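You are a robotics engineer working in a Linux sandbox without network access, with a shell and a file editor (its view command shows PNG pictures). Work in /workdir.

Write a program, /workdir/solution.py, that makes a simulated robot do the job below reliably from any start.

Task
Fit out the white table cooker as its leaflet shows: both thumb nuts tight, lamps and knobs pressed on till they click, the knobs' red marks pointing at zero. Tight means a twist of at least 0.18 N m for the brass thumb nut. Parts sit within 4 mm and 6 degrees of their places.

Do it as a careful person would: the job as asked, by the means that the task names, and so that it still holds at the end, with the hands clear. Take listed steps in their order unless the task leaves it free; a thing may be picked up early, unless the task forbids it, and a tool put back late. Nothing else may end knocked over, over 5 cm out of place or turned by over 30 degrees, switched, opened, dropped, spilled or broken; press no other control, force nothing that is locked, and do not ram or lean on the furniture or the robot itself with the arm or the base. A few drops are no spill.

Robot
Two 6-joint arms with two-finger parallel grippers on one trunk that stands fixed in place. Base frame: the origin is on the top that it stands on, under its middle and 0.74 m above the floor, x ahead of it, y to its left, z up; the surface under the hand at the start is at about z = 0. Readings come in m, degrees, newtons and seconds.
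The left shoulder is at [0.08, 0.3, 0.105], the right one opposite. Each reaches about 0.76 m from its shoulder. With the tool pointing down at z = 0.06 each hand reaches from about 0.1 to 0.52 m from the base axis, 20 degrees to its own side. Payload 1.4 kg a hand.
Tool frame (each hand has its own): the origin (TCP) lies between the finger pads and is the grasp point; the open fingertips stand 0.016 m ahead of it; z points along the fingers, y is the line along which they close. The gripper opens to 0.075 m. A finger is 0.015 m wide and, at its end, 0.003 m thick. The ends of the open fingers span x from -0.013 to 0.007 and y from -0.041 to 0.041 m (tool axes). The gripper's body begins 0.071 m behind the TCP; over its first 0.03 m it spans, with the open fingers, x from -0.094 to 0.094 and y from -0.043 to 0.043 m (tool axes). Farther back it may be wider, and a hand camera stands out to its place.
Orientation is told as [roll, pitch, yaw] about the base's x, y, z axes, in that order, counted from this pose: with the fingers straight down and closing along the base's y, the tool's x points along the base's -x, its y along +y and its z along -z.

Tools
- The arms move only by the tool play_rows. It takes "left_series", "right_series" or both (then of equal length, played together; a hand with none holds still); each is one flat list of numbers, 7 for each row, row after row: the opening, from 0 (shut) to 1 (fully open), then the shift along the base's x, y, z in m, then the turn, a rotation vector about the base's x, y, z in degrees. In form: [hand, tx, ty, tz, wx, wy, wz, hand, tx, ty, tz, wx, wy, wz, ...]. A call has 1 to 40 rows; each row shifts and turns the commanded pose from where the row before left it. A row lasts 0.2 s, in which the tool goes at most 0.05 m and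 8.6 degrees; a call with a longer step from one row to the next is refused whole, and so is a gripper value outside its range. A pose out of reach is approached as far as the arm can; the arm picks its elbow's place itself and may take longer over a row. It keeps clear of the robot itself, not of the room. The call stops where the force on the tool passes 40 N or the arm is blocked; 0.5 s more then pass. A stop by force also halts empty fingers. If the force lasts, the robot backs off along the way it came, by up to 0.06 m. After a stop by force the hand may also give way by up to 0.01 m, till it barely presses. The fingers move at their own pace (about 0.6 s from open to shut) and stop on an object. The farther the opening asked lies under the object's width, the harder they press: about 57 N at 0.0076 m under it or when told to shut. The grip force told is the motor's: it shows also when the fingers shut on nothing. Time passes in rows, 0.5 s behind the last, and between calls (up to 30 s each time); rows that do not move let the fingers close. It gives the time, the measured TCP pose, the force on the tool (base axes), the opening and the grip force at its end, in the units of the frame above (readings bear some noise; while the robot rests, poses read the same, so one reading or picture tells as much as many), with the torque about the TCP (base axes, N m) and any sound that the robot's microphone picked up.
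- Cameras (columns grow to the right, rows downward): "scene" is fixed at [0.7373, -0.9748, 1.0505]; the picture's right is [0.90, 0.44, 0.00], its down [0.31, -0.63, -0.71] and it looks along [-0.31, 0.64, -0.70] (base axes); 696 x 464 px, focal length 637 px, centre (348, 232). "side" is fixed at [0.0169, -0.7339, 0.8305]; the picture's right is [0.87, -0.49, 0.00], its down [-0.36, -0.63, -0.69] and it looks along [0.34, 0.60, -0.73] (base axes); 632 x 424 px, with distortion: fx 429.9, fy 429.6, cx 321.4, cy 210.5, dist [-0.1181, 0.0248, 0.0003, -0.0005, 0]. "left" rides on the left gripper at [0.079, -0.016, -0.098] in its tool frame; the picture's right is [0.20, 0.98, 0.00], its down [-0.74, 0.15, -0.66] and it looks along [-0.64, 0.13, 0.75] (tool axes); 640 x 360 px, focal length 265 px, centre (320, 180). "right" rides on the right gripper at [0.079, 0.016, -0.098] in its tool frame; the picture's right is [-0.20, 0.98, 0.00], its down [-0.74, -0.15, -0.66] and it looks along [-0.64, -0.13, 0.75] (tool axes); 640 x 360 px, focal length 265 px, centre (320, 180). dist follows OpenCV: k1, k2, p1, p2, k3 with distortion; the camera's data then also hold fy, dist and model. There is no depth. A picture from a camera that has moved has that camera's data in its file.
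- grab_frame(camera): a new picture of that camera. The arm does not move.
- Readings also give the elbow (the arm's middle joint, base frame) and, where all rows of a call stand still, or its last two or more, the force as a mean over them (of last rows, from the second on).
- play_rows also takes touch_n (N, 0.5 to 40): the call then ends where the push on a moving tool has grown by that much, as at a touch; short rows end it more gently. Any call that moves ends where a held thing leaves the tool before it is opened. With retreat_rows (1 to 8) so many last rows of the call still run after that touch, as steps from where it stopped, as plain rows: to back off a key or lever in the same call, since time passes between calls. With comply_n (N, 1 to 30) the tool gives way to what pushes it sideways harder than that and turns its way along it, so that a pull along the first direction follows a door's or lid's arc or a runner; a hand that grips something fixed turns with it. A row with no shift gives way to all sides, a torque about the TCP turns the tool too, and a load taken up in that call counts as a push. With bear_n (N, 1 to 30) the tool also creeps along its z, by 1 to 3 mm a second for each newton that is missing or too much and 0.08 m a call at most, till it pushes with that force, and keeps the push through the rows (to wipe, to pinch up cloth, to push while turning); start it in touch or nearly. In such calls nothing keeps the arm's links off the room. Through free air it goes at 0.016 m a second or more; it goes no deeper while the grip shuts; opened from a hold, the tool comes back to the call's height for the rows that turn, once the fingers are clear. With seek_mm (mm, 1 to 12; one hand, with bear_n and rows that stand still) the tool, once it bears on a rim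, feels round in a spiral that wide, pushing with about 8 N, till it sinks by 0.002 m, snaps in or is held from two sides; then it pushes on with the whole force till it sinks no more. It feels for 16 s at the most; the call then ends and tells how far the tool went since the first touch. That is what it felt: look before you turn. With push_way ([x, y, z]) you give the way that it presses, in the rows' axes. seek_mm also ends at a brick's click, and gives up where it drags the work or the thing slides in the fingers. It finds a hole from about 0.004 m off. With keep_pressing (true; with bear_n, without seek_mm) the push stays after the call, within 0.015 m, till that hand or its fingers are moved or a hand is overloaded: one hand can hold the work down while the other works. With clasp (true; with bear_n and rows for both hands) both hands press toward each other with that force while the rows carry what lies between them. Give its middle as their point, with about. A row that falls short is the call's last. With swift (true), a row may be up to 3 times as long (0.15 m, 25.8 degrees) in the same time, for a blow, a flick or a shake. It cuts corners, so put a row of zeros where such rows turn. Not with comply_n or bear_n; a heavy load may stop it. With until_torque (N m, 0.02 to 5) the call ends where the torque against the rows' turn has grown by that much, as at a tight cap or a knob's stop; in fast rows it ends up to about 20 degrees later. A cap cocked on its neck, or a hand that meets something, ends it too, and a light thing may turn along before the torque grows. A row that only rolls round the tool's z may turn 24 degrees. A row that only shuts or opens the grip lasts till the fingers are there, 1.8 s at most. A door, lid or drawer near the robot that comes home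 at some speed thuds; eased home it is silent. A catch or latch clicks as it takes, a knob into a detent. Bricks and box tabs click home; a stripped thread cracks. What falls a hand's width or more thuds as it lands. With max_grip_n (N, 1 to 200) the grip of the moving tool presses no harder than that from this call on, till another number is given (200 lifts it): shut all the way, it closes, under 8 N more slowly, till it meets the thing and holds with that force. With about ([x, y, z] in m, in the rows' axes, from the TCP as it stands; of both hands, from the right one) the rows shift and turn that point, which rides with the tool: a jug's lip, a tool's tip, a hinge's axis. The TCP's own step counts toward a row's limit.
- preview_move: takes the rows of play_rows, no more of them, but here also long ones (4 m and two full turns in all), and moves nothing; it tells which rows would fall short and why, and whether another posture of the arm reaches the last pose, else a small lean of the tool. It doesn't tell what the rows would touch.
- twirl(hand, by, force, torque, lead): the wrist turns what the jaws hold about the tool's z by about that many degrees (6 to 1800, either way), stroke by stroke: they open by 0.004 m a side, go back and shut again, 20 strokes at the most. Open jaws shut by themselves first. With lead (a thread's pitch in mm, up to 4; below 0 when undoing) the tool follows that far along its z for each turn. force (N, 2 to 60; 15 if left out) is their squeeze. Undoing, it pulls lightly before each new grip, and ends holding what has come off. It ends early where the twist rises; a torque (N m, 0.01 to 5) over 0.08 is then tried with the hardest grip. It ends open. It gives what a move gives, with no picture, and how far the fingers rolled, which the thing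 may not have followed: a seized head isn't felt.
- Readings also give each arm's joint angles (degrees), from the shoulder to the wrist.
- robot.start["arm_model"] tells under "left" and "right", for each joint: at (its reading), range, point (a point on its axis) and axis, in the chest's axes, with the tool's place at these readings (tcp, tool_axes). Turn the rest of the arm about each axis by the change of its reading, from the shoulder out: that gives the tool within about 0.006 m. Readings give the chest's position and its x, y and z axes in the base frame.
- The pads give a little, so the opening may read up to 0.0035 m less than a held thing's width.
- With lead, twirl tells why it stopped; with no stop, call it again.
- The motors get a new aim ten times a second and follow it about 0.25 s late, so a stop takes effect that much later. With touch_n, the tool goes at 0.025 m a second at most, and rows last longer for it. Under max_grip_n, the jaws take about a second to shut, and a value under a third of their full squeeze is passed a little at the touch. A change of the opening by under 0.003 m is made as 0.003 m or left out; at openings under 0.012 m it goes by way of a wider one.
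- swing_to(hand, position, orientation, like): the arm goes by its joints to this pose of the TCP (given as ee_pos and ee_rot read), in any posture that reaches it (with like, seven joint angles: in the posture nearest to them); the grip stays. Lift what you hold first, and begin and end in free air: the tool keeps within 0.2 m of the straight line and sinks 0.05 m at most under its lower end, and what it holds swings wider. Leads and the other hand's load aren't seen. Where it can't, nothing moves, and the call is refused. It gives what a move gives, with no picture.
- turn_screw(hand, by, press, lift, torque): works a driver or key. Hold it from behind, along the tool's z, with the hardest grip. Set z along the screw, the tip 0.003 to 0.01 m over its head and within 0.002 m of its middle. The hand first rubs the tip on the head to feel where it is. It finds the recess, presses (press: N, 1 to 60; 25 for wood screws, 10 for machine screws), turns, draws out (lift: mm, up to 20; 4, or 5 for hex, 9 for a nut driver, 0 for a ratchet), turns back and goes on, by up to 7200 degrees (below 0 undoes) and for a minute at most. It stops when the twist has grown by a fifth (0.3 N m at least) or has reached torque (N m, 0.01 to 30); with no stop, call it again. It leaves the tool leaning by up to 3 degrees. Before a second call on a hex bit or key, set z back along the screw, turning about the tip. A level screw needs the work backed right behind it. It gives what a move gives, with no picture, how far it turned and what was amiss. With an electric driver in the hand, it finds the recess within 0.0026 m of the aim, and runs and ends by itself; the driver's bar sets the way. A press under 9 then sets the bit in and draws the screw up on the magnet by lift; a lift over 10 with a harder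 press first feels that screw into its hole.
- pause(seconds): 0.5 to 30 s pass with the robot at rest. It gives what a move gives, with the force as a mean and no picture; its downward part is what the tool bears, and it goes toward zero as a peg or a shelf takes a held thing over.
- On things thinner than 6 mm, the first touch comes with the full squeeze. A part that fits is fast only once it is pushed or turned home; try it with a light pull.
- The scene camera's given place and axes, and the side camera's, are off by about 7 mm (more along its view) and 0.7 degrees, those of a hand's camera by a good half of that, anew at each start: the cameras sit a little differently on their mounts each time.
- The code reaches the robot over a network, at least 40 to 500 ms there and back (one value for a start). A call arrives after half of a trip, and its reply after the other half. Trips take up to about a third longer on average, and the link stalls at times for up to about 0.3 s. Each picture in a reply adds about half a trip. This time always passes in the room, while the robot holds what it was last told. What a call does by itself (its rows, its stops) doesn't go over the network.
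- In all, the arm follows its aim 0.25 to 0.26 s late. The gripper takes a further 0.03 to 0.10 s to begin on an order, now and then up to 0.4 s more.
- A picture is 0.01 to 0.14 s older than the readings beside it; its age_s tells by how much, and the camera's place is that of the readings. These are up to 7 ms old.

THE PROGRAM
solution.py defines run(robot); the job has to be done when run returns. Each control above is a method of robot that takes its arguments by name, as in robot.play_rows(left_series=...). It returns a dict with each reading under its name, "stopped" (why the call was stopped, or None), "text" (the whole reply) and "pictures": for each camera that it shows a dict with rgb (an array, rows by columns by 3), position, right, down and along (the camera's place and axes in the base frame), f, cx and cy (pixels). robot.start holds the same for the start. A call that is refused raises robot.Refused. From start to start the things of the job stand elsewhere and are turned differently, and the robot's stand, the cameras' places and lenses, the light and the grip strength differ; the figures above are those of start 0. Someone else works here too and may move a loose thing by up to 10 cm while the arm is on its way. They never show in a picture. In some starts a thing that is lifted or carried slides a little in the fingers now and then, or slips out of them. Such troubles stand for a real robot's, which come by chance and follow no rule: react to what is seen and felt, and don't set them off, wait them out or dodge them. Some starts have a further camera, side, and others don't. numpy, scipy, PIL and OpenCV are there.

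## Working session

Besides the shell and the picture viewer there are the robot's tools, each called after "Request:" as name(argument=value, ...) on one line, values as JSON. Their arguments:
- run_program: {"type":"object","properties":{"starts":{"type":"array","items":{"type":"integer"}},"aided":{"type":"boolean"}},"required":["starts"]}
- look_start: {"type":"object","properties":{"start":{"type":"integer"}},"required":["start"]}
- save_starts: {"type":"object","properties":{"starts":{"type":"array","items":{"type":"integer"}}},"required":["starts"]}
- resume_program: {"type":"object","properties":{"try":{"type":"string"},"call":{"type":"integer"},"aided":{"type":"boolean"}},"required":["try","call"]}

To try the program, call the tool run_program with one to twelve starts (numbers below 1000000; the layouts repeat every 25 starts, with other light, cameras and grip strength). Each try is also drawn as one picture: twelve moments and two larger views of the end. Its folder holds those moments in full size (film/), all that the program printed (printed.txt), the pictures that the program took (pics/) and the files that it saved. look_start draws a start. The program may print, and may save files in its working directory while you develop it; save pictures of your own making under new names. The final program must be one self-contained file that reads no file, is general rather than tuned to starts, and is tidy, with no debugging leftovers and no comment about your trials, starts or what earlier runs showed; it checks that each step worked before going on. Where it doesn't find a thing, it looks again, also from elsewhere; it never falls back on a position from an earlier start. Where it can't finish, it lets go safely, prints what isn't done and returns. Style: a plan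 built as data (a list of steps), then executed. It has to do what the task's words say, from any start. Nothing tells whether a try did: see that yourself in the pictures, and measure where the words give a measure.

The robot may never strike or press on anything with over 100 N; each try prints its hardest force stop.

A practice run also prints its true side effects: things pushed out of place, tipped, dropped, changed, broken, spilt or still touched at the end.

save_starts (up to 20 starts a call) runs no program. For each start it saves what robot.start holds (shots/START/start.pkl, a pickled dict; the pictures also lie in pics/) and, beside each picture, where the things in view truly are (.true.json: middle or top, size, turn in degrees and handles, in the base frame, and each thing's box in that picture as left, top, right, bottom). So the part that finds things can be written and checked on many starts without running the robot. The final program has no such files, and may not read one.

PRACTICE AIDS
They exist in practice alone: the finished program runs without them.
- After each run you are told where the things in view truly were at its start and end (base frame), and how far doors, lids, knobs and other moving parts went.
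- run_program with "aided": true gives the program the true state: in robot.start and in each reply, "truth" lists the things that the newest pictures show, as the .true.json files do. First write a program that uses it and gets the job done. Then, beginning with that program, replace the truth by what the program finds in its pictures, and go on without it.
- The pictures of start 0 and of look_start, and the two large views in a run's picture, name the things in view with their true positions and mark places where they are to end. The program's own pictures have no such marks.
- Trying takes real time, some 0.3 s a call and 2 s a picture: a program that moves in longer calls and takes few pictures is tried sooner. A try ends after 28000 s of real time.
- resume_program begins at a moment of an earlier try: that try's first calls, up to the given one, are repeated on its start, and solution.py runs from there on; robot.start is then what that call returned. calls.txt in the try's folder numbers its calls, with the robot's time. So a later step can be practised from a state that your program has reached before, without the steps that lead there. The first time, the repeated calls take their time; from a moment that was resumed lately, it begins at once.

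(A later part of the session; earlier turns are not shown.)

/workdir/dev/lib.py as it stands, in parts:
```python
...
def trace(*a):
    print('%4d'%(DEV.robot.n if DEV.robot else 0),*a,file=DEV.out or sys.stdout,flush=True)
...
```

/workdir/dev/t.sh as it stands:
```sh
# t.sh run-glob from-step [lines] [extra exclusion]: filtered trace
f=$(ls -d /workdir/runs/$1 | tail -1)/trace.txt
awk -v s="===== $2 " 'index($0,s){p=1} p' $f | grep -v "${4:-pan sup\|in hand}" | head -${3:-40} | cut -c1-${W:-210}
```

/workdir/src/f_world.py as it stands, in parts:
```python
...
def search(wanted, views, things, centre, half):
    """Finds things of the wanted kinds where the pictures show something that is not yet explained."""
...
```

```bash
cd /workdir; cat > dev/r11.py <<'E'
import glob,re,collections,sys
import numpy as np
cnt=collections.defaultdict(list)
for f in sorted(glob.glob('runs/%s_start*/trace.txt'%sys.argv[1])):
    cur=None;n=0
    for l in open(f):
        m=re.search(r'===== (\d+) (.*) try (\d+)',l)
        if m or '===== end' in l:
            name=m and m.group(2)
            if name!=cur:
                if cur and cur.startswith('fit'): cnt[re.sub(r' \d','',cur)].append(n)
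                cur=name;n=0
        elif re.search(r'\d dab ',l): n+=1
for k,v in cnt.items(): print(k,'mean %.1f'%np.mean(v),sorted(v)[::-1][:32])
E
python3 dev/r11.py '02[245]'
```

```text
fit spring mean 1.9 [33, 33, 20, 11, 11, 6, 6, 5, 5, 4, 4, 4, 3, 3, 3, 2, 2, 2, 2, 2, 2, 2, 2, 2, 2, 2, 2, 2, 2, 2, 1, 1]
fit capacitor mean 6.2 [34, 22, 14, 13, 13, 8, 7, 6, 6, 5, 5, 5, 5, 5, 4, 3, 3, 3, 2, 2, 2, 1, 1, 1, 1, 1, 1, 1]
fit terminal block mean 4.9 [24, 21, 13, 8, 8, 7, 7, 5, 5, 4, 4, 4, 4, 3, 3, 3, 2, 2, 2, 1, 1, 1, 1, 1, 1, 1, 1, 1]
fit right regulator mean 10.6 [40, 36, 30, 20, 18, 15, 15, 14, 12, 12, 11, 11, 11, 9, 9, 8, 6, 3, 3, 3, 2, 2, 1, 1, 1, 1, 1, 1]
fit left regulator mean 8.4 [45, 31, 31, 21, 18, 18, 8, 7, 6, 6, 4, 4, 3, 3, 3, 3, 3, 3, 3, 3, 3, 2, 2, 2, 1, 1, 1, 1]
fit right element mean 5.2 [30, 20, 18, 12, 8, 6, 6, 5, 4, 4, 4, 4, 4, 3, 2, 2, 2, 2, 2, 1, 1, 1, 1, 1, 1, 1, 1, 1]
fit left element mean 3.9 [33, 10, 8, 7, 6, 5, 5, 4, 4, 3, 3, 2, 2, 2, 1, 1, 1, 1, 1, 1, 1, 1, 1, 1, 1, 1, 1, 1]
fit control panel mean 2.2 [19, 5, 5, 4, 3, 2, 2, 2, 1, 1, 1, 1, 1, 1, 1, 1, 1, 1, 1, 1, 1, 1, 1, 1, 1, 1, 1, 0]
fit right thumb nut mean 3.3 [32, 9, 8, 4, 3, 3, 2, 2, 2, 2, 2, 2, 2, 2, 1, 1, 1, 1, 1, 1, 1, 1, 1, 1, 1, 1, 1]
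fit left thumb nut mean 1.6 [5, 4, 4, 3, 3, 2, 2, 2, 1, 1, 1, 1, 1, 1, 1, 1, 1, 1, 1, 1, 1, 1, 1, 1, 1, 1, 1]
fit orange lamp mean 1.5 [8, 4, 3, 3, 2, 2, 1, 1, 1, 1, 1, 1, 1, 1, 1, 1, 1, 1, 1, 1, 1, 1, 1, 1, 1, 0, 0]
fit red lamp mean 3.0 [28, 9, 8, 4, 3, 2, 2, 2, 1, 1, 1, 1, 1, 1, 1, 1, 1, 1, 1, 1, 1, 1, 1, 1, 1]
fit right knob mean 4.4 [21, 18, 12, 8, 8, 6, 4, 4, 3, 3, 3, 2, 2, 2, 2, 2, 1, 1, 1, 1, 1, 1, 1, 1, 1]
fit left knob mean 1.4 [7, 2, 2, 2, 2, 2, 1, 1, 1, 1, 1, 1, 1, 1, 1, 1, 1, 1, 1, 1, 1, 1, 1, 1, 1]
```

```bash
cd /workdir; echo '{"cap":4200}' > dev/cfg.json; df -h /workdir | tail -1; du -sh runs
```

```text
/dev/vda        252G   14G   69G  17% /
11G	runs
```

Request:
run_program(starts=[131,132,133,134,135,136,137,138,142,146])

```text
start 131: the program ran to its end; ended at 2905 s after 1402 calls; force stops 0; side effects: none; picture: runs/028_start131/film.png
truly, at the start (base frame, m): table cooker pan middle [0.326, -0.007, 0.027], turned 90.0 degrees; support spring middle [0.499, -0.394, 0.007], turned 91.0 degrees; support spring middle [0.438, -0.467, 0.007], turned -172.0 degrees; support spring middle [0.356, -0.375, 0.018], turned -102.0 degrees; cooker element middle [0.229, -0.345, 0.023], turned 180.0 degrees; energy regulator middle [0.486, 0.447, 0.028], turned 66.0 degrees; support spring middle [0.471, -0.468, 0.007], turned 174.0 degrees; support spring middle [0.437, -0.382, 0.018], turned -140.0 degrees; support spring middle [0.39, -0.467, 0.007], turned -174.0 degrees; cooker element middle [0.229, 0.33, 0.023], turned 180.0 degrees; energy regulator middle [0.439, 0.358, 0.032], turned 161.0 degrees; porcelain terminal block middle [0.456, 0.254, 0.018], turned 90.0 degrees; suppressor capacitor middle [0.407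, 0.248, 0.019], turned 90.0 degrees; control panel middle [0.131, -0.01, 0.026], turned 90.0 degrees; brass thumb nut middle [0.359, 0.244, 0.015], turned -90.0 degrees; control knob middle [0.381, 0.354, 0.017], turned 90.0 degrees
truly, at the end (base frame, m): table cooker pan middle [0.327, -0.007, 0.027], turned 90.0 degrees; support spring middle [0.364, 0.091, 0.018], turned 153.0 degrees; support spring middle [0.287, -0.15, 0.018], turned -142.0 degrees; support spring middle [0.285, 0.135, 0.018], turned -25.0 degrees; cooker element middle [0.304, -0.234, 0.049], turned -173.0 degrees; energy regulator middle [0.432, 0.09, 0.032], turned 90.0 degrees; support spring middle [0.364, -0.105, 0.018], turned -157.0 degrees; support spring middle [0.285, 0.045, 0.018], turned -168.0 degrees; support spring middle [0.287, -0.06, 0.019], turned -42.0 degrees; cooker element middle [0.302, -0.101, 0.054], turned 179.0 degrees; energy regulator middle [0.434, -0.106, 0.032], turned 90.0 degrees; porcelain terminal block middle [0.215, -0.007, 0.018], turned -90.0 degrees; suppressor capacitor middle [0.392, -0.006, 0.019], turned 90.0 degrees; control panel middle [0.131, -0.01, 0.026], turned 90.0 degrees; brass thumb nut middle [0.359, 0.244, 0.015], turned -90.0 degrees; control knob middle [0.381, 0.354, 0.017], turned 90.0 degrees
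fit right regulator: the energy regulator was not where it had been
fit right element: the right arm was stopped: stopped in row 5 (right hand): the held thing left the tool; the commanded pose is now the measured one
the element has slipped out of the right hand
fit right element: the right arm was stopped: stopped in row 3 (right hand): the held thing left the tool; the commanded pose is now the measured one
the element has slipped out of the right hand
fit right element: the right arm was stopped: stopped in row 7 (right hand): the held thing left the tool; the commanded pose is now the measured one
the element has slipped out of the right hand
fit right element: the element was not where it had been
fit right element: no element is to be found
fit right element: no element is to be found
fit right element: no element is to be found
fit right element: no element is to be found
fit right element: no element is to be found
fit right element: no element is to be found
fit right element: no element is to be found
fit right element: no element is to be found
open [11, 12, 13, 14, 15, 16, 17, 18, 19, 20, 21, 22, 23, 24, 25, 26, 27, 28, 29, 30]
calls 1402 sim 2905 real 4430 cpu 500

start 132: the program ran to its end; ended at 2039 s after 968 calls; force stops 0; side effects: none; picture: runs/028_start132/film.png
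truly, at the start (base frame, m): table cooker pan middle [0.326, -0.01, 0.027], turned 90.0 degrees; support spring middle [0.376, -0.454, 0.01], turned -150.0 degrees; support spring middle [0.475, -0.351, 0.018], turned 81.0 degrees; support spring middle [0.424, -0.228, 0.007], turned -177.0 degrees; cooker element middle [0.229, -0.345, 0.023], turned 180.0 degrees; energy regulator middle [0.47, 0.4, 0.032], turned -78.0 degrees; support spring middle [0.467, -0.225, 0.007], turned -2.0 degrees; support spring middle [0.21, -0.467, 0.007], turned -176.0 degrees; support spring middle [0.395, -0.224, 0.007], turned 175.0 degrees; cooker element middle [0.229, 0.33, 0.023], turned 180.0 degrees; energy regulator middle [0.493, 0.318, 0.028], turned -82.0 degrees; porcelain terminal block middle [0.456, 0.254, 0.018], turned 90.0 degrees; suppressor capacitor middle [0.42, 0.345, 0.019], turned 94.0 degrees; control panel middle [0.131, -0.01, 0.026], turned 90.0 degrees; brass thumb nut middle [0.359, 0.244, 0.015], turned -90.0 degrees; control knob middle [0.381, 0.354, 0.017], turned 90.0 degrees
truly, at the end (base frame, m): table cooker pan middle [0.326, -0.01, 0.027], turned 90.0 degrees; support spring middle [0.285, 0.043, 0.018], turned 40.0 degrees; support spring middle [0.285, 0.132, 0.018], turned -64.0 degrees; support spring middle [0.286, -0.064, 0.018], turned -130.0 degrees; cooker element middle [0.298, -0.108, 0.043], turned 179.0 degrees; energy regulator middle [0.431, -0.109, 0.032], turned 90.0 degrees; support spring middle [0.285, -0.153, 0.018], turned -143.0 degrees; support spring middle [0.363, -0.107, 0.018], turned 155.0 degrees; cooker element middle [0.3, 0.089, 0.043], turned -178.0 degrees; energy regulator middle [0.431,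 0.088, 0.032], turned 90.0 degrees; porcelain terminal block middle [0.213, -0.009, 0.018], turned 90.0 degrees; suppressor capacitor middle [0.392, -0.011, 0.019], turned 90.0 degrees; control panel middle [0.432, -0.009, 0.037], turned 90.0 degrees; brass thumb nut middle [0.432, -0.176, 0.046], turned -12.0 degrees; control knob middle [0.431, -0.109, 0.052], turned 92.0 degrees; orange pilot lamp middle [0.432, -0.037, 0.036], turned 159.0 degrees
fit spring 4: the support spring lay otherwise than it had seemed
fit spring 5: the support spring lay otherwise than it had seemed
fit terminal block: the fingers do not get down round the terminal block
tighten left thumb nut: the nut still turns
fit red lamp: the red lamp was not where it had been
open []
calls 968 sim 2039 real 3888 cpu 152

start 133: the program ran to its end; ended at 2343 s after 1035 calls; force stops 0; side effects: none; picture: runs/028_start133/film.png
truly, at the start (base frame, m): table cooker pan middle [0.337, -0.011, 0.027], turned 90.0 degrees; support spring middle [0.413, -0.419, 0.018], turned -40.0 degrees; support spring middle [0.475, -0.371, 0.018], turned 129.0 degrees; support spring middle [0.349, -0.247, 0.018], turned 43.0 degrees; cooker element middle [0.229, -0.345, 0.023], turned 180.0 degrees; energy regulator middle [0.491, 0.432, 0.029], turned -153.0 degrees; support spring middle [0.449, -0.464, 0.007], turned -8.0 degrees; support spring middle [0.254, -0.224, 0.007], turned -178.0 degrees; support spring middle [0.336, -0.455, 0.01], turned -47.0 degrees; cooker element middle [0.229, 0.33, 0.023], turned -180.0 degrees; energy regulator middle [0.419, 0.278, 0.032], turned 43.0 degrees; porcelain terminal block middle [0.5, 0.237, 0.011], turned 82.0 degrees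; suppressor capacitor middle [0.463, 0.381, 0.019], turned -17.0 degrees; control panel middle [0.133, -0.027, 0.026], turned 95.0 degrees; brass thumb nut middle [0.359, 0.244, 0.015], turned -90.0 degrees; control knob middle [0.388, 0.365, 0.017], turned 125.0 degrees
truly, at the end (base frame, m): table cooker pan middle [0.337, -0.011, 0.027], turned 90.0 degrees; support spring middle [0.375, 0.088, 0.018], turned 98.0 degrees; support spring middle [0.297, 0.042, 0.018], turned -172.0 degrees; support spring middle [0.297, 0.134, 0.018], turned 37.0 degrees; cooker element middle [0.311, 0.087, 0.043], turned 178.0 degrees; energy regulator middle [0.443, 0.087, 0.032], turned 90.0 degrees; support spring middle [0.296, -0.153, 0.018], turned 10.0 degrees; support spring middle [0.375, -0.11, 0.018], turned 81.0 degrees; support spring middle [0.296, -0.064, 0.018], turned 5.0 degrees; cooker element middle [0.312, -0.109, 0.043], turned -180.0 degrees; energy regulator middle [0.443, -0.109, 0.032], turned 90.0 degrees; porcelain terminal block middle [0.225, -0.01, 0.018], turned -91.0 degrees; suppressor capacitor middle [0.402, -0.01, 0.019], turned -91.0 degrees; control panel middle [0.442, -0.012, 0.037], turned 90.0 degrees; brass thumb nut middle [0.443, -0.177, 0.046], turned 149.0 degrees; control knob middle [0.443, -0.109, 0.052], turned 89.0 degrees
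fit spring 5: the support spring was not where it had been
fit spring 5: the fingers do not get down round the support spring
fit spring 6: the support spring lay otherwise than it had seemed
fit right element: the part does not go into its place
tighten left thumb nut: the nut still turns
open []
calls 1035 sim 2343 real 3926 cpu 157

start 134: the program ran to its end; ended at 1985 s after 871 calls; force stops 0; side effects: none; picture: runs/028_start134/film.png
truly, at the start (base frame, m): table cooker pan middle [0.326, -0.01, 0.027], turned 90.0 degrees; support spring middle [0.356, -0.272, 0.018], turned -25.0 degrees; support spring middle [0.463, -0.427, 0.018], turned -46.0 degrees; support spring middle [0.355, -0.432, 0.018], turned 138.0 degrees; cooker element middle [0.229, -0.345, 0.023], turned 180.0 degrees; energy regulator middle [0.449, 0.402, 0.032], turned 90.0 degrees; support spring middle [0.413, -0.434, 0.018], turned -128.0 degrees; support spring middle [0.36, -0.365, 0.018], turned 137.0 degrees; support spring middle [0.246, -0.225, 0.007], turned 0.0 degrees; cooker element middle [0.239, 0.41, 0.023], turned 83.0 degrees; energy regulator middle [0.491, 0.318, 0.029], turned -41.0 degrees; porcelain terminal block middle [0.456, 0.237, 0.018], turned -148.0 degrees; suppressor capacitor middle [0.407, 0.248, 0.019], turned 90.0 degrees; control panel middle [0.131, -0.01, 0.026], turned 90.0 degrees; brass thumb nut middle [0.284, 0.248, 0.015], turned -147.0 degrees; control knob middle [0.381, 0.354, 0.017], turned 90.0 degrees
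truly, at the end (base frame, m): table cooker pan middle [0.326, -0.01, 0.027], turned 90.0 degrees; support spring middle [0.285, 0.133, 0.018], turned 4.0 degrees; support spring middle [0.285, -0.063, 0.018], turned -99.0 degrees; support spring middle [0.363, 0.087, 0.018], turned -78.0 degrees; cooker element middle [0.3, -0.108, 0.043], turned -180.0 degrees; energy regulator middle [0.432, -0.108, 0.032], turned 90.0 degrees; support spring middle [0.363, -0.108, 0.018], turned 71.0 degrees; support spring middle [0.286, 0.042, 0.018], turned 8.0 degrees; support spring middle [0.286, -0.152, 0.018], turned 142.0 degrees; cooker element middle [0.301, 0.09, 0.046], turned -175.0 degrees; energy regulator middle [0.432, 0.088, 0.032], turned 90.0 degrees; porcelain terminal block middle [0.214, -0.01, 0.018], turned 90.0 degrees; suppressor capacitor middle [0.392, -0.009, 0.019], turned 90.0 degrees; control panel middle [0.432, -0.011, 0.037], turned 90.0 degrees; brass thumb nut middle [0.432, -0.176, 0.046], turned 46.0 degrees; control knob middle [0.432, -0.108, 0.052], turned 89.0 degrees
fit spring 6: the fingers do not get down round the support spring
fit left regulator: the fingers do not get down round the energy regulator
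fit right element: the right arm was stopped: stopped in row 6 (right hand): the held thing left the tool; the commanded pose is now the measured one
the element has slipped out of the right hand
fit right element: the right element does not sit in its place
fit orange lamp: the orange lamp was not where it had been
open []
calls 871 sim 1985 real 3372 cpu 148

start 135: the program ran to its end; ended at 1573 s after 794 calls; force stops 0; side effects: none; picture: runs/028_start135/film.png
truly, at the start (base frame, m): table cooker pan middle [0.326, -0.01, 0.027], turned 90.0 degrees; support spring middle [0.45, -0.31, 0.018], turned 156.0 degrees; support spring middle [0.354, -0.312, 0.018], turned -29.0 degrees; support spring middle [0.486, -0.399, 0.01], turned 177.0 degrees; cooker element middle [0.229, -0.345, 0.023], turned 180.0 degrees; energy regulator middle [0.488, 0.425, 0.029], turned -8.0 degrees; support spring middle [0.357, -0.358, 0.018], turned 113.0 degrees; support spring middle [0.361, -0.391, 0.018], turned 102.0 degrees; support spring middle [0.381, -0.443, 0.018], turned -55.0 degrees; cooker element middle [0.229, 0.33, 0.023], turned 180.0 degrees; energy regulator middle [0.487, 0.355, 0.029], turned -108.0 degrees; porcelain terminal block middle [0.463, 0.232, 0.018], turned 28.0 degrees; suppressor capacitor middle [0.407, 0.248, 0.019], turned 90.0 degrees; control panel middle [0.131, -0.01, 0.026], turned 90.0 degrees; brass thumb nut middle [0.359, 0.244, 0.015], turned -90.0 degrees; control knob middle [0.381, 0.354, 0.017], turned 90.0 degrees
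truly, at the end (base frame, m): table cooker pan middle [0.326, -0.01, 0.027], turned 90.0 degrees; cooker element middle [0.298, -0.108, 0.043], turned -179.0 degrees; energy regulator middle [0.431, 0.088, 0.032], turned 90.0 degrees; cooker element middle [0.302, 0.088, 0.043], turned -180.0 degrees; energy regulator middle [0.431, -0.109, 0.032], turned 90.0 degrees; porcelain terminal block middle [0.214, -0.009, 0.018], turned -90.0 degrees; suppressor capacitor middle [0.391, -0.01, 0.019], turned 90.0 degrees; control panel middle [0.432, -0.011, 0.037], turned 90.0 degrees; brass thumb nut middle [0.432, -0.176, 0.046], turned -136.0 degrees; control knob middle [0.431, -0.109, 0.052], turned 89.0 degrees; orange pilot lamp middle [0.432, -0.039, 0.036], turned 179.0 degrees; brass thumb nut middle [0.432, 0.156, 0.046], turned -2.0 degrees; control knob middle [0.431, 0.088, 0.052], turned 90.0 degrees; red pilot lamp middle [0.432, 0.017, 0.036], turned -66.0 degrees; spring peg board middle [0.301, -0.345, 0.014], turned 90.0 degrees; cooker parts board middle [0.301, 0.33, 0.004], turned 90.0 degrees
fit spring 3: the support spring was not where it had been
open []
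calls 794 sim 1573 real 3000 cpu 112

start 136: the program ran to its end; ended at 1775 s after 929 calls; force stops 0; side effects: none; picture: runs/028_start136/film.png
truly, at the start (base frame, m): table cooker pan middle [0.34, -0.013, 0.027], turned 91.0 degrees; support spring middle [0.393, -0.334, 0.018], turned 59.0 degrees; support spring middle [0.376, -0.444, 0.018], turned 90.0 degrees; support spring middle [0.444, -0.228, 0.007], turned -1.0 degrees; cooker element middle [0.229, -0.345, 0.023], turned 180.0 degrees; energy regulator middle [0.449, 0.402, 0.032], turned 90.0 degrees; support spring middle [0.471, -0.355, 0.018], turned -148.0 degrees; support spring middle [0.392, -0.248, 0.018], turned -13.0 degrees; support spring middle [0.355, -0.39, 0.018], turned 165.0 degrees; cooker element middle [0.229, 0.33, 0.023], turned 180.0 degrees; energy regulator middle [0.449, 0.328, 0.032], turned 90.0 degrees; porcelain terminal block middle [0.484, 0.235, 0.016], turned -136.0 degrees; suppressor capacitor middle [0.407, 0.248, 0.019], turned 90.0 degrees; control panel middle [0.14, 0.014, 0.026], turned 91.0 degrees; brass thumb nut middle [0.352, 0.212, 0.012], turned -7.0 degrees; control knob middle [0.381, 0.354, 0.017], turned 90.0 degrees
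truly, at the end (base frame, m): table cooker pan middle [0.34, -0.013, 0.027], turned 91.0 degrees; cooker element middle [0.316, -0.112, 0.043], turned -179.0 degrees; cooker element middle [0.313, 0.085, 0.043], turned -178.0 degrees; energy regulator middle [0.448, -0.109, 0.032], turned 90.0 degrees; porcelain terminal block middle [0.228, -0.015, 0.018], turned 90.0 degrees; suppressor capacitor middle [0.406, -0.011, 0.019], turned 90.0 degrees; control panel middle [0.446, -0.012, 0.037], turned 91.0 degrees; brass thumb nut middle [0.444, 0.155, 0.046], turned -136.0 degrees; control knob middle [0.448, -0.109, 0.052], turned 90.0 degrees; orange pilot lamp middle [0.447, -0.04, 0.036], turned 86.0 degrees; brass thumb nut middle [0.448, -0.177, 0.046], turned 167.0 degrees; control knob middle [0.444, 0.086, 0.052], turned 92.0 degrees; red pilot lamp middle [0.446, 0.016, 0.036], turned -174.0 degrees; spring peg board middle [0.301, -0.345, 0.014], turned 90.0 degrees; cooker parts board middle [0.301, 0.33, 0.004], turned 90.0 degrees; grey work shorts middle [0.345, -0.639, 0.034], its own corners (two of the hem, then the upper outer ends) [[0.335, -0.685, 0.001], [0.464, -0.676, 0.001], [0.463, -0.572, 0.006], [0.315, -0.546, 0.002]], the middle of its top edge [0.421, -0.619, 0.001], 18% lying open
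fit spring 6: the support spring lay otherwise than it had seemed
fit right thumb nut: the fingers do not get down round the thumb nut
tighten right thumb nut: the nut still turns
tighten left thumb nut: the nut still turns
open []
calls 929 sim 1775 real 3219 cpu 123

start 137: the program ran to its end; ended at 2027 s after 919 calls; force stops 0; side effects: none; picture: runs/028_start137/film.png
truly, at the start (base frame, m): table cooker pan middle [0.326, -0.01, 0.027], turned 90.0 degrees; support spring middle [0.353, -0.327, 0.018], turned 10.0 degrees; support spring middle [0.493, -0.379, 0.007], turned 88.0 degrees; support spring middle [0.43, -0.228, 0.007], turned -1.0 degrees; cooker element middle [0.229, -0.345, 0.023], turned 180.0 degrees; energy regulator middle [0.45, 0.43, 0.032], turned -176.0 degrees; support spring middle [0.349, -0.406, 0.018], turned -146.0 degrees; support spring middle [0.484, -0.413, 0.01], turned -98.0 degrees; support spring middle [0.442, -0.403, 0.018], turned -174.0 degrees; cooker element middle [0.229, 0.33, 0.023], turned 180.0 degrees; energy regulator middle [0.487, 0.319, 0.029], turned -107.0 degrees; porcelain terminal block middle [0.456, 0.254, 0.018], turned 90.0 degrees; suppressor capacitor middle [0.292, 0.451, 0.008], turned 170.0 degrees; control panel middle [0.131, -0.01, 0.026], turned 90.0 degrees; brass thumb nut middle [0.399, 0.251, 0.015], turned 14.0 degrees; control knob middle [0.381, 0.354, 0.017], turned 90.0 degrees
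truly, at the end (base frame, m): table cooker pan middle [0.326, -0.01, 0.027], turned 90.0 degrees; cooker element middle [0.3, -0.11, 0.043], turned 180.0 degrees; cooker element middle [0.301, 0.088, 0.043], turned 180.0 degrees; energy regulator middle [0.432, 0.088, 0.032], turned 90.0 degrees; porcelain terminal block middle [0.214, -0.009, 0.018], turned -90.0 degrees; suppressor capacitor middle [0.393, -0.009, 0.019], turned -89.0 degrees; control panel middle [0.433, -0.01, 0.037], turned 90.0 degrees; brass thumb nut middle [0.432, -0.176, 0.046], turned 94.0 degrees; brass thumb nut middle [0.432, 0.156, 0.046], turned -78.0 degrees; control knob middle [0.432, 0.088, 0.052], turned 90.0 degrees; red pilot lamp middle [0.433, 0.018, 0.036], turned 30.0 degrees; spring peg board middle [0.3, -0.343, 0.014], turned 89.0 degrees; cooker parts board middle [0.301, 0.33, 0.004], turned 90.0 degrees; grey work shorts middle [0.345, -0.639, 0.034], its own corners (two of the hem, then the upper outer ends) [[0.335, -0.685, 0.001], [0.464, -0.676, 0.001], [0.463, -0.572, 0.006], [0.315, -0.546, 0.002]], the middle of its top edge [0.421, -0.619, 0.001], 18% lying open; green work shorts middle [0.105, -0.631, 0.032], its own corners (two of the hem, then the upper outer ends) [[0.145, -0.583, 0.001], [0.035, -0.603, 0.001], [0.018, -0.58, 0.026], [0.148, -0.54, 0.005]], the middle of its top edge [0.02, -0.623, 0.045], 19% lying open; panel rest middle [0.131, -0.01, 0.012], turned 90.0 degrees
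fit left regulator: the part does not go into its place
fit red lamp: the fingers do not get down round the red lamp
open []
calls 919 sim 2027 real 3458 cpu 128

start 138: the program ran to its end; ended at 1570 s after 762 calls; force stops 0; side effects: none; picture: runs/028_start138/film.png
truly, at the start (base frame, m): table cooker pan middle [0.326, -0.01, 0.027], turned 90.0 degrees; support spring middle [0.417, -0.335, 0.018], turned 95.0 degrees; support spring middle [0.439, -0.224, 0.007], turned 175.0 degrees; support spring middle [0.355, -0.353, 0.018], turned -75.0 degrees; cooker element middle [0.229, -0.345, 0.023], turned 180.0 degrees; energy regulator middle [0.449, 0.402, 0.032], turned 90.0 degrees; support spring middle [0.366, -0.315, 0.018], turned 17.0 degrees; support spring middle [0.445, -0.385, 0.018], turned -160.0 degrees; support spring middle [0.486, -0.295, 0.01], turned -72.0 degrees; cooker element middle [0.229, 0.33, 0.023], turned 180.0 degrees; energy regulator middle [0.449, 0.328, 0.032], turned 90.0 degrees; porcelain terminal block middle [0.464, 0.275, 0.018], turned -166.0 degrees; suppressor capacitor middle [0.482, 0.215, 0.011], turned 0.0 degrees; control panel middle [0.131, -0.01, 0.026], turned 90.0 degrees; brass thumb nut middle [0.359, 0.244, 0.015], turned -90.0 degrees; control knob middle [0.396, 0.345, 0.017], turned -83.0 degrees
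truly, at the end (base frame, m): table cooker pan middle [0.326, -0.01, 0.027], turned 90.0 degrees; support spring middle [0.363, 0.087, 0.018], turned 81.0 degrees; support spring middle [0.363, -0.109, 0.018], turned 156.0 degrees; support spring middle [0.285, -0.062, 0.018], turned 45.0 degrees; cooker element middle [0.3, -0.107, 0.043], turned -179.0 degrees; energy regulator middle [0.432, 0.088, 0.032], turned 90.0 degrees; support spring middle [0.286, 0.134, 0.018], turned 77.0 degrees; support spring middle [0.285, -0.153, 0.018], turned -122.0 degrees; support spring middle [0.285, 0.042, 0.018], turned -98.0 degrees; cooker element middle [0.299, 0.089, 0.043], turned -180.0 degrees; energy regulator middle [0.432, -0.108, 0.032], turned 88.0 degrees; porcelain terminal block middle [0.214, -0.01, 0.018], turned 89.0 degrees; suppressor capacitor middle [0.391, -0.009, 0.019], turned -90.0 degrees; control panel middle [0.432, -0.011, 0.037], turned 90.0 degrees; brass thumb nut middle [0.432, -0.176, 0.046], turned -71.0 degrees; control knob middle [0.432, -0.108, 0.052], turned 91.0 degrees
fit spring 6: the fingers do not get down round the support spring
open []
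calls 762 sim 1570 real 2978 cpu 132

start 142: the program ran to its end; ended at 2599 s after 1342 calls; force stops 3, the hardest at 40 N; side effects: none; picture: runs/028_start142/film.png
truly, at the start (base frame, m): table cooker pan middle [0.35, 0.001, 0.027], turned 90.0 degrees; support spring middle [0.493, -0.287, 0.007], turned -94.0 degrees; support spring middle [0.492, -0.346, 0.007], turned -90.0 degrees; support spring middle [0.37, -0.315, 0.018], turned 100.0 degrees; cooker element middle [0.229, -0.345, 0.023], turned 180.0 degrees; energy regulator middle [0.461, 0.447, 0.029], turned 73.0 degrees; support spring middle [0.49, -0.447, 0.007], turned 68.0 degrees; support spring middle [0.347, -0.273, 0.018], turned -23.0 degrees; support spring middle [0.354, -0.352, 0.018], turned 47.0 degrees; cooker element middle [0.229, 0.33, 0.023], turned 180.0 degrees; energy regulator middle [0.485, 0.37, 0.03], turned -54.0 degrees; porcelain terminal block middle [0.459, 0.293, 0.018], turned 136.0 degrees; suppressor capacitor middle [0.407, 0.248, 0.019], turned 90.0 degrees; control panel middle [0.134, -0.031, 0.026], turned 98.0 degrees; brass thumb nut middle [0.359, 0.244, 0.015], turned -90.0 degrees; control knob middle [0.381, 0.354, 0.017], turned 90.0 degrees
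truly, at the end (base frame, m): table cooker pan middle [0.35, 0.001, 0.027], turned 90.0 degrees; support spring middle [0.31, -0.052, 0.018], turned -172.0 degrees; support spring middle [0.31, -0.143, 0.018], turned -96.0 degrees; support spring middle [0.31, 0.053, 0.018], turned -49.0 degrees; cooker element middle [0.326, -0.097, 0.043], turned -180.0 degrees; energy regulator middle [0.455, 0.1, 0.032], turned 89.0 degrees; support spring middle [0.31, 0.143, 0.018], turned 15.0 degrees; cooker element middle [0.344, 0.134, 0.047], turned -175.0 degrees; energy regulator middle [0.457, -0.097, 0.032], turned 90.0 degrees; porcelain terminal block middle [0.238, 0.001, 0.018], turned 90.0 degrees; suppressor capacitor middle [0.416, 0.002, 0.019], turned 90.0 degrees; control panel middle [0.456, 0.002, 0.037], turned 91.0 degrees; brass thumb nut middle [0.455, 0.167, 0.046], turned 54.0 degrees; control knob middle [0.457, -0.097, 0.052], turned 91.0 degrees; orange pilot lamp middle [0.456, -0.026, 0.036], turned 146.0 degrees; brass thumb nut middle [0.457, -0.165, 0.046], turned 77.0 degrees
fit spring 5: the support spring lay otherwise than it had seemed
fit spring 6: the support spring lay otherwise than it had seemed
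fit terminal block: the left arm was stopped: stopped in row 6 (left hand): the held thing left the tool; the commanded pose is now the measured one
the terminal block has slipped out of the left hand
fit left element: the fingers do not get down round the element
fit right thumb nut: the right arm was stopped: stopped in row 3 (right hand): the force on the tool passed its limit at 40 N (the readings are from after the stop); the commanded pose is now the measured one
fit right thumb nut: the fingers do not get down round the thumb nut
fit right thumb nut: the fingers do not get down round the thumb nut
fit right thumb nut: the fingers do not get down round the thumb nut
fit right thumb nut: the right arm was stopped: stopped in row 4 (right hand): the force on the tool passed its limit at 40 N (the readings are from after the stop); the commanded pose is now the measured one
fit right thumb nut: the right arm was stopped: stopped in row 30 (right hand): the force on the tool passed its limit at 40 N (the readings are from after the stop); the commanded pose is now the measured one
fit right thumb nut: the thumb nut was not where it had been
tighten right thumb nut: the nut still turns
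tighten left thumb nut: the nut still turns
tighten left thumb nut: the nut still turns
tighten left thumb nut: the nut still turns
tighten left thumb nut: the nut still turns
tighten left thumb nut: the nut still turns
tighten left thumb nut: the nut still turns
tighten left thumb nut: the nut still turns
tighten left thumb nut: the nut still turns
press left knob: the left knob does not snap in
fit left knob: the fingers do not get down round the knob
open []
calls 1342 sim 2598 real 5150 cpu 169

start 146: the program ran to its end; ended at 1733 s after 911 calls; force stops 0; side effects: none; picture: runs/028_start146/film.png
truly, at the start (base frame, m): table cooker pan middle [0.353, -0.003, 0.027], turned 90.0 degrees; support spring middle [0.433, -0.301, 0.018], turned -26.0 degrees; support spring middle [0.415, -0.334, 0.018], turned -90.0 degrees; support spring middle [0.346, -0.223, 0.007], turned -175.0 degrees; cooker element middle [0.229, -0.345, 0.023], turned 180.0 degrees; energy regulator middle [0.433, 0.421, 0.032], turned 3.0 degrees; support spring middle [0.491, -0.261, 0.007], turned -94.0 degrees; support spring middle [0.376, -0.411, 0.018], turned 149.0 degrees; support spring middle [0.466, -0.452, 0.01], turned -25.0 degrees; cooker element middle [0.229, 0.33, 0.023], turned 180.0 degrees; energy regulator middle [0.443, 0.318, 0.032], turned -124.0 degrees; porcelain terminal block middle [0.456, 0.254, 0.018], turned 90.0 degrees; suppressor capacitor middle [0.407, 0.248, 0.019], turned 90.0 degrees; control panel middle [0.133, -0.003, 0.026], turned 87.0 degrees; brass thumb nut middle [0.359, 0.244, 0.015], turned -90.0 degrees; control knob middle [0.381, 0.354, 0.017], turned 90.0 degrees
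truly, at the end (base frame, m): table cooker pan middle [0.353, -0.003, 0.027], turned 90.0 degrees; support spring middle [0.391, -0.101, 0.018], turned -112.0 degrees; cooker element middle [0.328, -0.1, 0.043], turned 179.0 degrees; energy regulator middle [0.46, 0.095, 0.032], turned 88.0 degrees; support spring middle [0.311, -0.145, 0.018], turned -22.0 degrees; support spring middle [0.313, -0.054, 0.018], turned -113.0 degrees; cooker element middle [0.327, 0.095, 0.043], turned 178.0 degrees; energy regulator middle [0.459, -0.102, 0.032], turned 90.0 degrees; porcelain terminal block middle [0.241, -0.001, 0.018], turned -90.0 degrees; suppressor capacitor middle [0.419, -0.002, 0.019], turned 90.0 degrees; control panel middle [0.458, -0.003, 0.037], turned 90.0 degrees; brass thumb nut middle [0.458, -0.169, 0.046], turned -135.0 degrees; control knob middle [0.459, -0.102, 0.052], turned 89.0 degrees; orange pilot lamp middle [0.458, -0.031, 0.036], turned -166.0 degrees; brass thumb nut middle [0.461, 0.163, 0.046], turned -45.0 degrees; control knob middle [0.46, 0.095, 0.052], turned 91.0 degrees
fit spring 5: the fingers do not get down round the support spring
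fit right regulator: the part does not go into its place
open []
calls 911 sim 1733 real 3379 cpu 134
```

```bash
cd /workdir; W=190 sh dev/t.sh 028_start131 11 100 'pan sup\|marks\|track'
```

```text
 399 ===== 11 fit right element try 1 t 757 real 1414
 399 plan element ['1.50 right', '-9.00 left'] tilt 0
 403 grip off [0.1 0.2 -0.2 | -0.2 -0.0 0.4]
 404 width 14.6 of 14.0 force 55 [1.0 -0.8 -0.6 | 0.1 0.4 0.5]
 406 in hand 1 [-0.8 -0.5 -0.3 | 0.3 -4.0 -1.0]
 406 goal quality 1.5
 407 TROUBLE the right arm was stopped: stopped in row 5 (right hand): the held thing left the tool; the commanded pose is now the measured one 
 407 ===== 11 fit right element try 2 t 773 real 1433
 421 rescan [ 0.37 -0.25] missing [] ['#118', '#119', '#120', '#121', '#122', '#123']
 421 plan element ['1.50 right', '-9.00 left'] tilt 0
 424 grip off [0.3 0.1 -0.0 | 0.0 -0.3 0.2]
 425 width 14.6 of 14.0 force 55 [1.2 0.1 0.1 | -0.1 -0.1 -0.0]
 426 TROUBLE the right arm was stopped: stopped in row 3 (right hand): the held thing left the tool; the commanded pose is now the measured one 
 426 ===== 11 fit right element try 3 t 807 real 1483
 441 rescan [ 0.337 -0.316] missing [] ['#125', '#126', '#127', '#128', '#129', '#130']
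 441 plan element ['1.50 right', '-9.00 left'] tilt 0
 444 grip off [0.4 0.4 0.4 | -0.1 -0.1 -0.1]
 445 width 14.6 of 14.0 force 54 [1.0 0.4 -0.0 | -0.1 0.2 -0.0]
 447 in hand 1 [-10.0 -0.5 0.7 | 0.4 1.3 6.2]
 447 goal quality 1.5
 448 TROUBLE the right arm was stopped: stopped in row 7 (right hand): the held thing left the tool; the commanded pose is now the measured one 
 448 ===== 11 fit right element try 4 t 845 real 1534
 462 rescan [ 0.39  -0.153] missing ['element', 'thumb nut'] ['#133', '#134', '#135', '#136', '#137', '#138']
 462 plan element ['-9.00 right', '1.50 left'] tilt 0
 466 grip off [1.9 1.2 -1.2 | -0.3 -0.1 -0.1]
 467 width 14.0 of 14.0 force 55 [1.6 0.6 -0.7 | -0.2 -0.0 -0.3]
 469 in hand 1 [-0.8 1.0 0.4 | 0.1 -0.8 0.2]
 469 goal quality 1.5
 471 in hand 1 [-0.7 1.3 0.3 | -0.1 -0.4 0.3]
 473 dab 0 hover [ 2.9 -5.9 11.5] aim [0. 0.] landed [ 4.  -4.9  6.8] [-1.1 -0.5  0.4] [-0.7, 2.6, 0.2]
 474 in hand 1 [0.1 0.2 -0.6 | 1.1 -0.8 1.4]
 474 seen [4.0 -6.6 19.3 | -2.0 -1.6 -0.6] high 22.9 early 0 
 476 dab 1 hover [ 0.9 -2.   8.2] aim [0. 0.] landed [ 1.1 -1.6  4.9] [-0.9 -0.6  0.6] [-1.1, 4.6, 1.7]
 478 dab 2 hover [0.3 1.2 5.3] aim [-0.25  0.5 ] landed [0.3 1.4 5.1] [-0.8 -0.4  0.4] [-1.7, 1.0, 1.2]
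 479 in hand 1 [0.8 0.8 0.4 | -0.1 -3.3 2.5]
 479 seen [-1.2 1.4 15.0 | 1.6 -1.9 -0.8] high 18.5 early 0 
 483 dab 3 hover [-5.3  0.4  5.4] aim [1.   0.25] landed [-4.3  0.   3.2] [ 0.1 -0.4 -0.4] [-1.2, 2.5, 1.4]
 485 dab 4 hover [-2.  -1.1  5.3] aim [1.   0.25] landed [-2.2 -1.   3.5] [-0.3 -0.3  0. ] [-0.6, 2.0, 0.0]
 486 in hand 1 [3.4 -1.2 -5.5 | 3.8 -0.5 2.6]
 486 seen [-1.7 -2.7 20.5 | -5.1 0.1 0.2] high 27.9 early 0 
 489 dab 5 hover [ 2.   1.5 17.8] aim [0.75 0.5 ] landed [ 2.7  3.7 -2.2] [-0.   1.1  0.5] [-2.2, 3.8, 3.2]
 493 dab 6 hover [4.1 2.1 9.6] aim [0.5 0.5] landed [ 2.9  3.6 -0.7] [-0.3  1.5  0.7] [-0.7, 2.9, 2.4]
 494 seen [2.4 2.7 10.7 | -0.4 1.4 0.6] high 13.4 early 0 
 497 dab 7 hover [ 2.7 -1.2  7.8] aim [0.25 0.25] landed [ 2.3  2.6 -0.3] [0.1 0.3 0.7] [-1.0, 3.6, 1.8]
 501 dab 8 hover [2.5 2.5 6. ] aim [0.25 0.  ] landed [1.8 2.3 0.8] [-0.5 -0.3  0.6] [-1.8, 3.0, 2.3]
 502 in hand 1 [6.5 -2.7 -7.6 | 5.0 1.2 6.2]
 502 seen [0.8 -0.8 14.0 | -2.6 0.6 -2.9] high 17.8 early 0 
 505 dab 9 hover [-2.2 -2.3 11.5] aim [-1.25  0.75] landed [-2.9  0.6 -1.1] [ 0.2 -0.1  0.3] [-1.5, 2.0, 3.2]
 507 dab 10 hover [-2.1 -0.2  5.4] aim [-0.5   1.25] landed [-2.  -0.1  5. ] [-0.6 -0.8  0.3] [-0.7, 3.1, 1.9]
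 508 in hand 1 [4.4 -0.5 -1.4 | 1.4 0.2 4.0]
 508 seen [-2.1 3.1 10.1 | 2.8 0.1 2.4] high 14.1 early 0 
 511 dab 11 hover [-2.5  0.1  5.4] aim [ 0.  -0.5] landed [-3.  -0.3  4.6] [-0.2 -1.2 -0. ] [-1.7, 3.8, 1.8]
 514 dab 12 hover [-2.8 -0.2  7.4] aim [ 0.25 -0.5 ] landed [-2.3  0.1  4.7] [ 0.  -1.5 -0.1] [-1.5, 2.9, 2.8]
 515 in hand 3 [1.9 0.5 0.2 | -0.2 -0.9 2.5]
 515 seen [1.8 5.0 13.9 | 2.2 -1.6 1.7] high 17.8 early 0 
 519 dab 13 hover [0.6 4.  7.1] aim [-0.5 -1. ] landed [-0.8 -0.5  4.3] [-0.6 -0.1 -0.2] [-1.8, 2.2, 2.6]
 522 dab 14 hover [-0.3 -2.3  9.4] aim [ 0.25 -1.5 ] landed [-0.5 -1.7  6.4] [-1.1 -0.2 -0.1] [-0.7, 2.3, 2.9]
 523 in hand 1 [9.8 -0.8 -3.0 | 1.8 3.9 6.8]
 523 seen [-8.2 -7.3 20.4 | -4.6 2.0 -6.9] high 27.6 early 0 
 525 dab 15 hover [-3.3 -4.   9.4] aim [ 0.5  -0.25] landed [-1.6 -3.2  7. ] [-1.   0.1 -0.4] [-1.4, 2.4, 4.0]
 527 dab 16 hover [-4.2 -3.4  9.3] aim [ 0.5  -0.25] landed [-3.7 -3.   6.1] [-0.6 -0.3 -0.7] [-1.9, 3.2, 3.0]
 528 in hand 1 [4.2 -0.4 -1.1 | 1.4 5.1 3.1]
 528 seen [-2.7 -1.1 15.7 | -1.3 1.0 2.6] high 18.0 early 0 
 530 dab 17 hover [ 4.3 -4.8 12.9] aim [1.   0.25] landed [ 3.2 -2.9  4.2] [-0.5 -0.7 -0.3] [-1.0, 1.8, 2.9]
 532 dab 18 hover [ 4.2 -2.7  7.8] aim [0.75 0.25] landed [ 3.1 -2.4  3.6] [-1.2 -1.  -0.1] [-2.2, 2.7, 3.0]
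 533 in hand 1 [0.0 0.5 -0.1 | -0.0 0.5 1.5]
 533 seen [7.7 0.5 14.2 | 2.4 -4.2 1.7] high 21.2 early 0 
 537 dab 19 hover [7.8 1.6 5.1] aim [ 0.5  -0.25] landed [5.3 0.7 4.2] [-1.7 -0.6  0.5] [0.5, 2.6, 3.0]
 540 dab 20 hover [6.8 4.5 7.9] aim [ 0.5  -0.25] landed [ 4.6  4.5 -3.6] [-0.1  0.7  0.9] [-1.4, 4.0, 2.4]
 542 in hand 1 [-0.1 0.8 0.6 | -0.3 0.3 1.5]
 542 seen [2.9 4.2 -1.2 | -0.0 0.5 0.5] high -0.3 early 0 IN
 545 CHECK right element None
 552 CHECK right element None
 552 CHECK right element None
 552 CHECK right element None
 558 inspect element None ['#160', '#161', '#162']
 570 rescan [ 0.306 -0.089] missing ['element', 'element', 'thumb nut'] ['#163', '#164', '#165', '#166', '#167', '#168']
 570 TROUBLE the element was not where it had been 
 570 ===== 11 fit right element try 5 t 1036 real 1931
 582 rescan [ 0.4   -0.355] missing ['element', 'element', 'thumb nut', 'red lamp'] ['#169', '#170', '#171', '#172', '#173', '#174']
 595 rescan [0.4   0.365] missing ['element', 'element', 'red lamp'] ['#175', '#176', '#177', '#178', '#179', '#180']
 608 rescan [ 0.4   -0.115] missing ['element', 'element', 'thumb nut', 'red lamp'] ['#181', '#182', '#183', '#184', '#185', '#186']
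 621 rescan [0.4   0.125] missing ['element', 'element', 'red lamp'] ['#187', '#188', '#189', '#190', '#191', '#192']
 634 rescan [ 0.2   -0.355] missing ['element', 'element', 'orange lamp', 'red lamp'] ['#193', '#194', '#195', '#196', '#197', '#198']
 647 rescan [0.2   0.365] missing ['element', 'element', 'orange lamp', 'red lamp'] ['#199', '#200', '#201', '#202', '#203', '#204']
 660 rescan [ 0.2   -0.115] missing ['element', 'element', 'orange lamp', 'red lamp'] ['#205', '#206', '#207', '#208', '#209', '#210']
 673 rescan [0.2   0.125] missing ['element', 'element', 'orange lamp', 'red lamp'] ['#211', '#212', '#213', '#214', '#215', '#216']
 673 TROUBLE no element is to be found 
 673 ===== 11 fit right element try 6 t 1264 real 2234
 686 rescan [ 0.4   -0.355] missing ['element', 'element', 'thumb nut', 'orange lamp', 'red lamp'] ['#217', '#218', '#219', '#220', '#221', '#222']
 699 rescan [0.4   0.365] missing ['element', 'element', 'orange lamp', 'red lamp'] ['#223', '#224', '#225', '#226', '#227', '#228']
 712 rescan [ 0.4   -0.115] missing ['element', 'element', 'orange lamp', 'red lamp'] ['#229', '#230', '#231', '#232', '#233', '#234']
 725 rescan [0.4   0.125] missing ['element', 'element', 'orange lamp', 'red lamp'] ['#235', '#236', '#237', '#238', '#239', '#240']
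 738 rescan [ 0.2   -0.355] missing ['element', 'element', 'orange lamp', 'red lamp'] ['#241', '#242', '#243', '#244', '#245', '#246']
 751 rescan [0.2   0.365] missing ['element', 'element', 'orange lamp', 'red lamp'] ['#247', '#248', '#249', '#250', '#251', '#252']
 764 rescan [ 0.2   -0.115] missing ['element', 'element', 'orange lamp', 'red lamp'] ['#253', '#254', '#255', '#256', '#257', '#258']
 777 rescan [0.2   0.125] missing ['element', 'element', 'orange lamp', 'red lamp'] ['#259', '#260', '#261', '#262', '#263', '#264']
 777 TROUBLE no element is to be found 
 777 ===== 11 fit right element try 7 t 1495 real 2549
 790 rescan [ 0.4   -0.355] missing ['element', 'element', 'thumb nut', 'orange lamp', 'red lamp'] ['#265', '#266', '#267', '#268', '#269', '#270']
```

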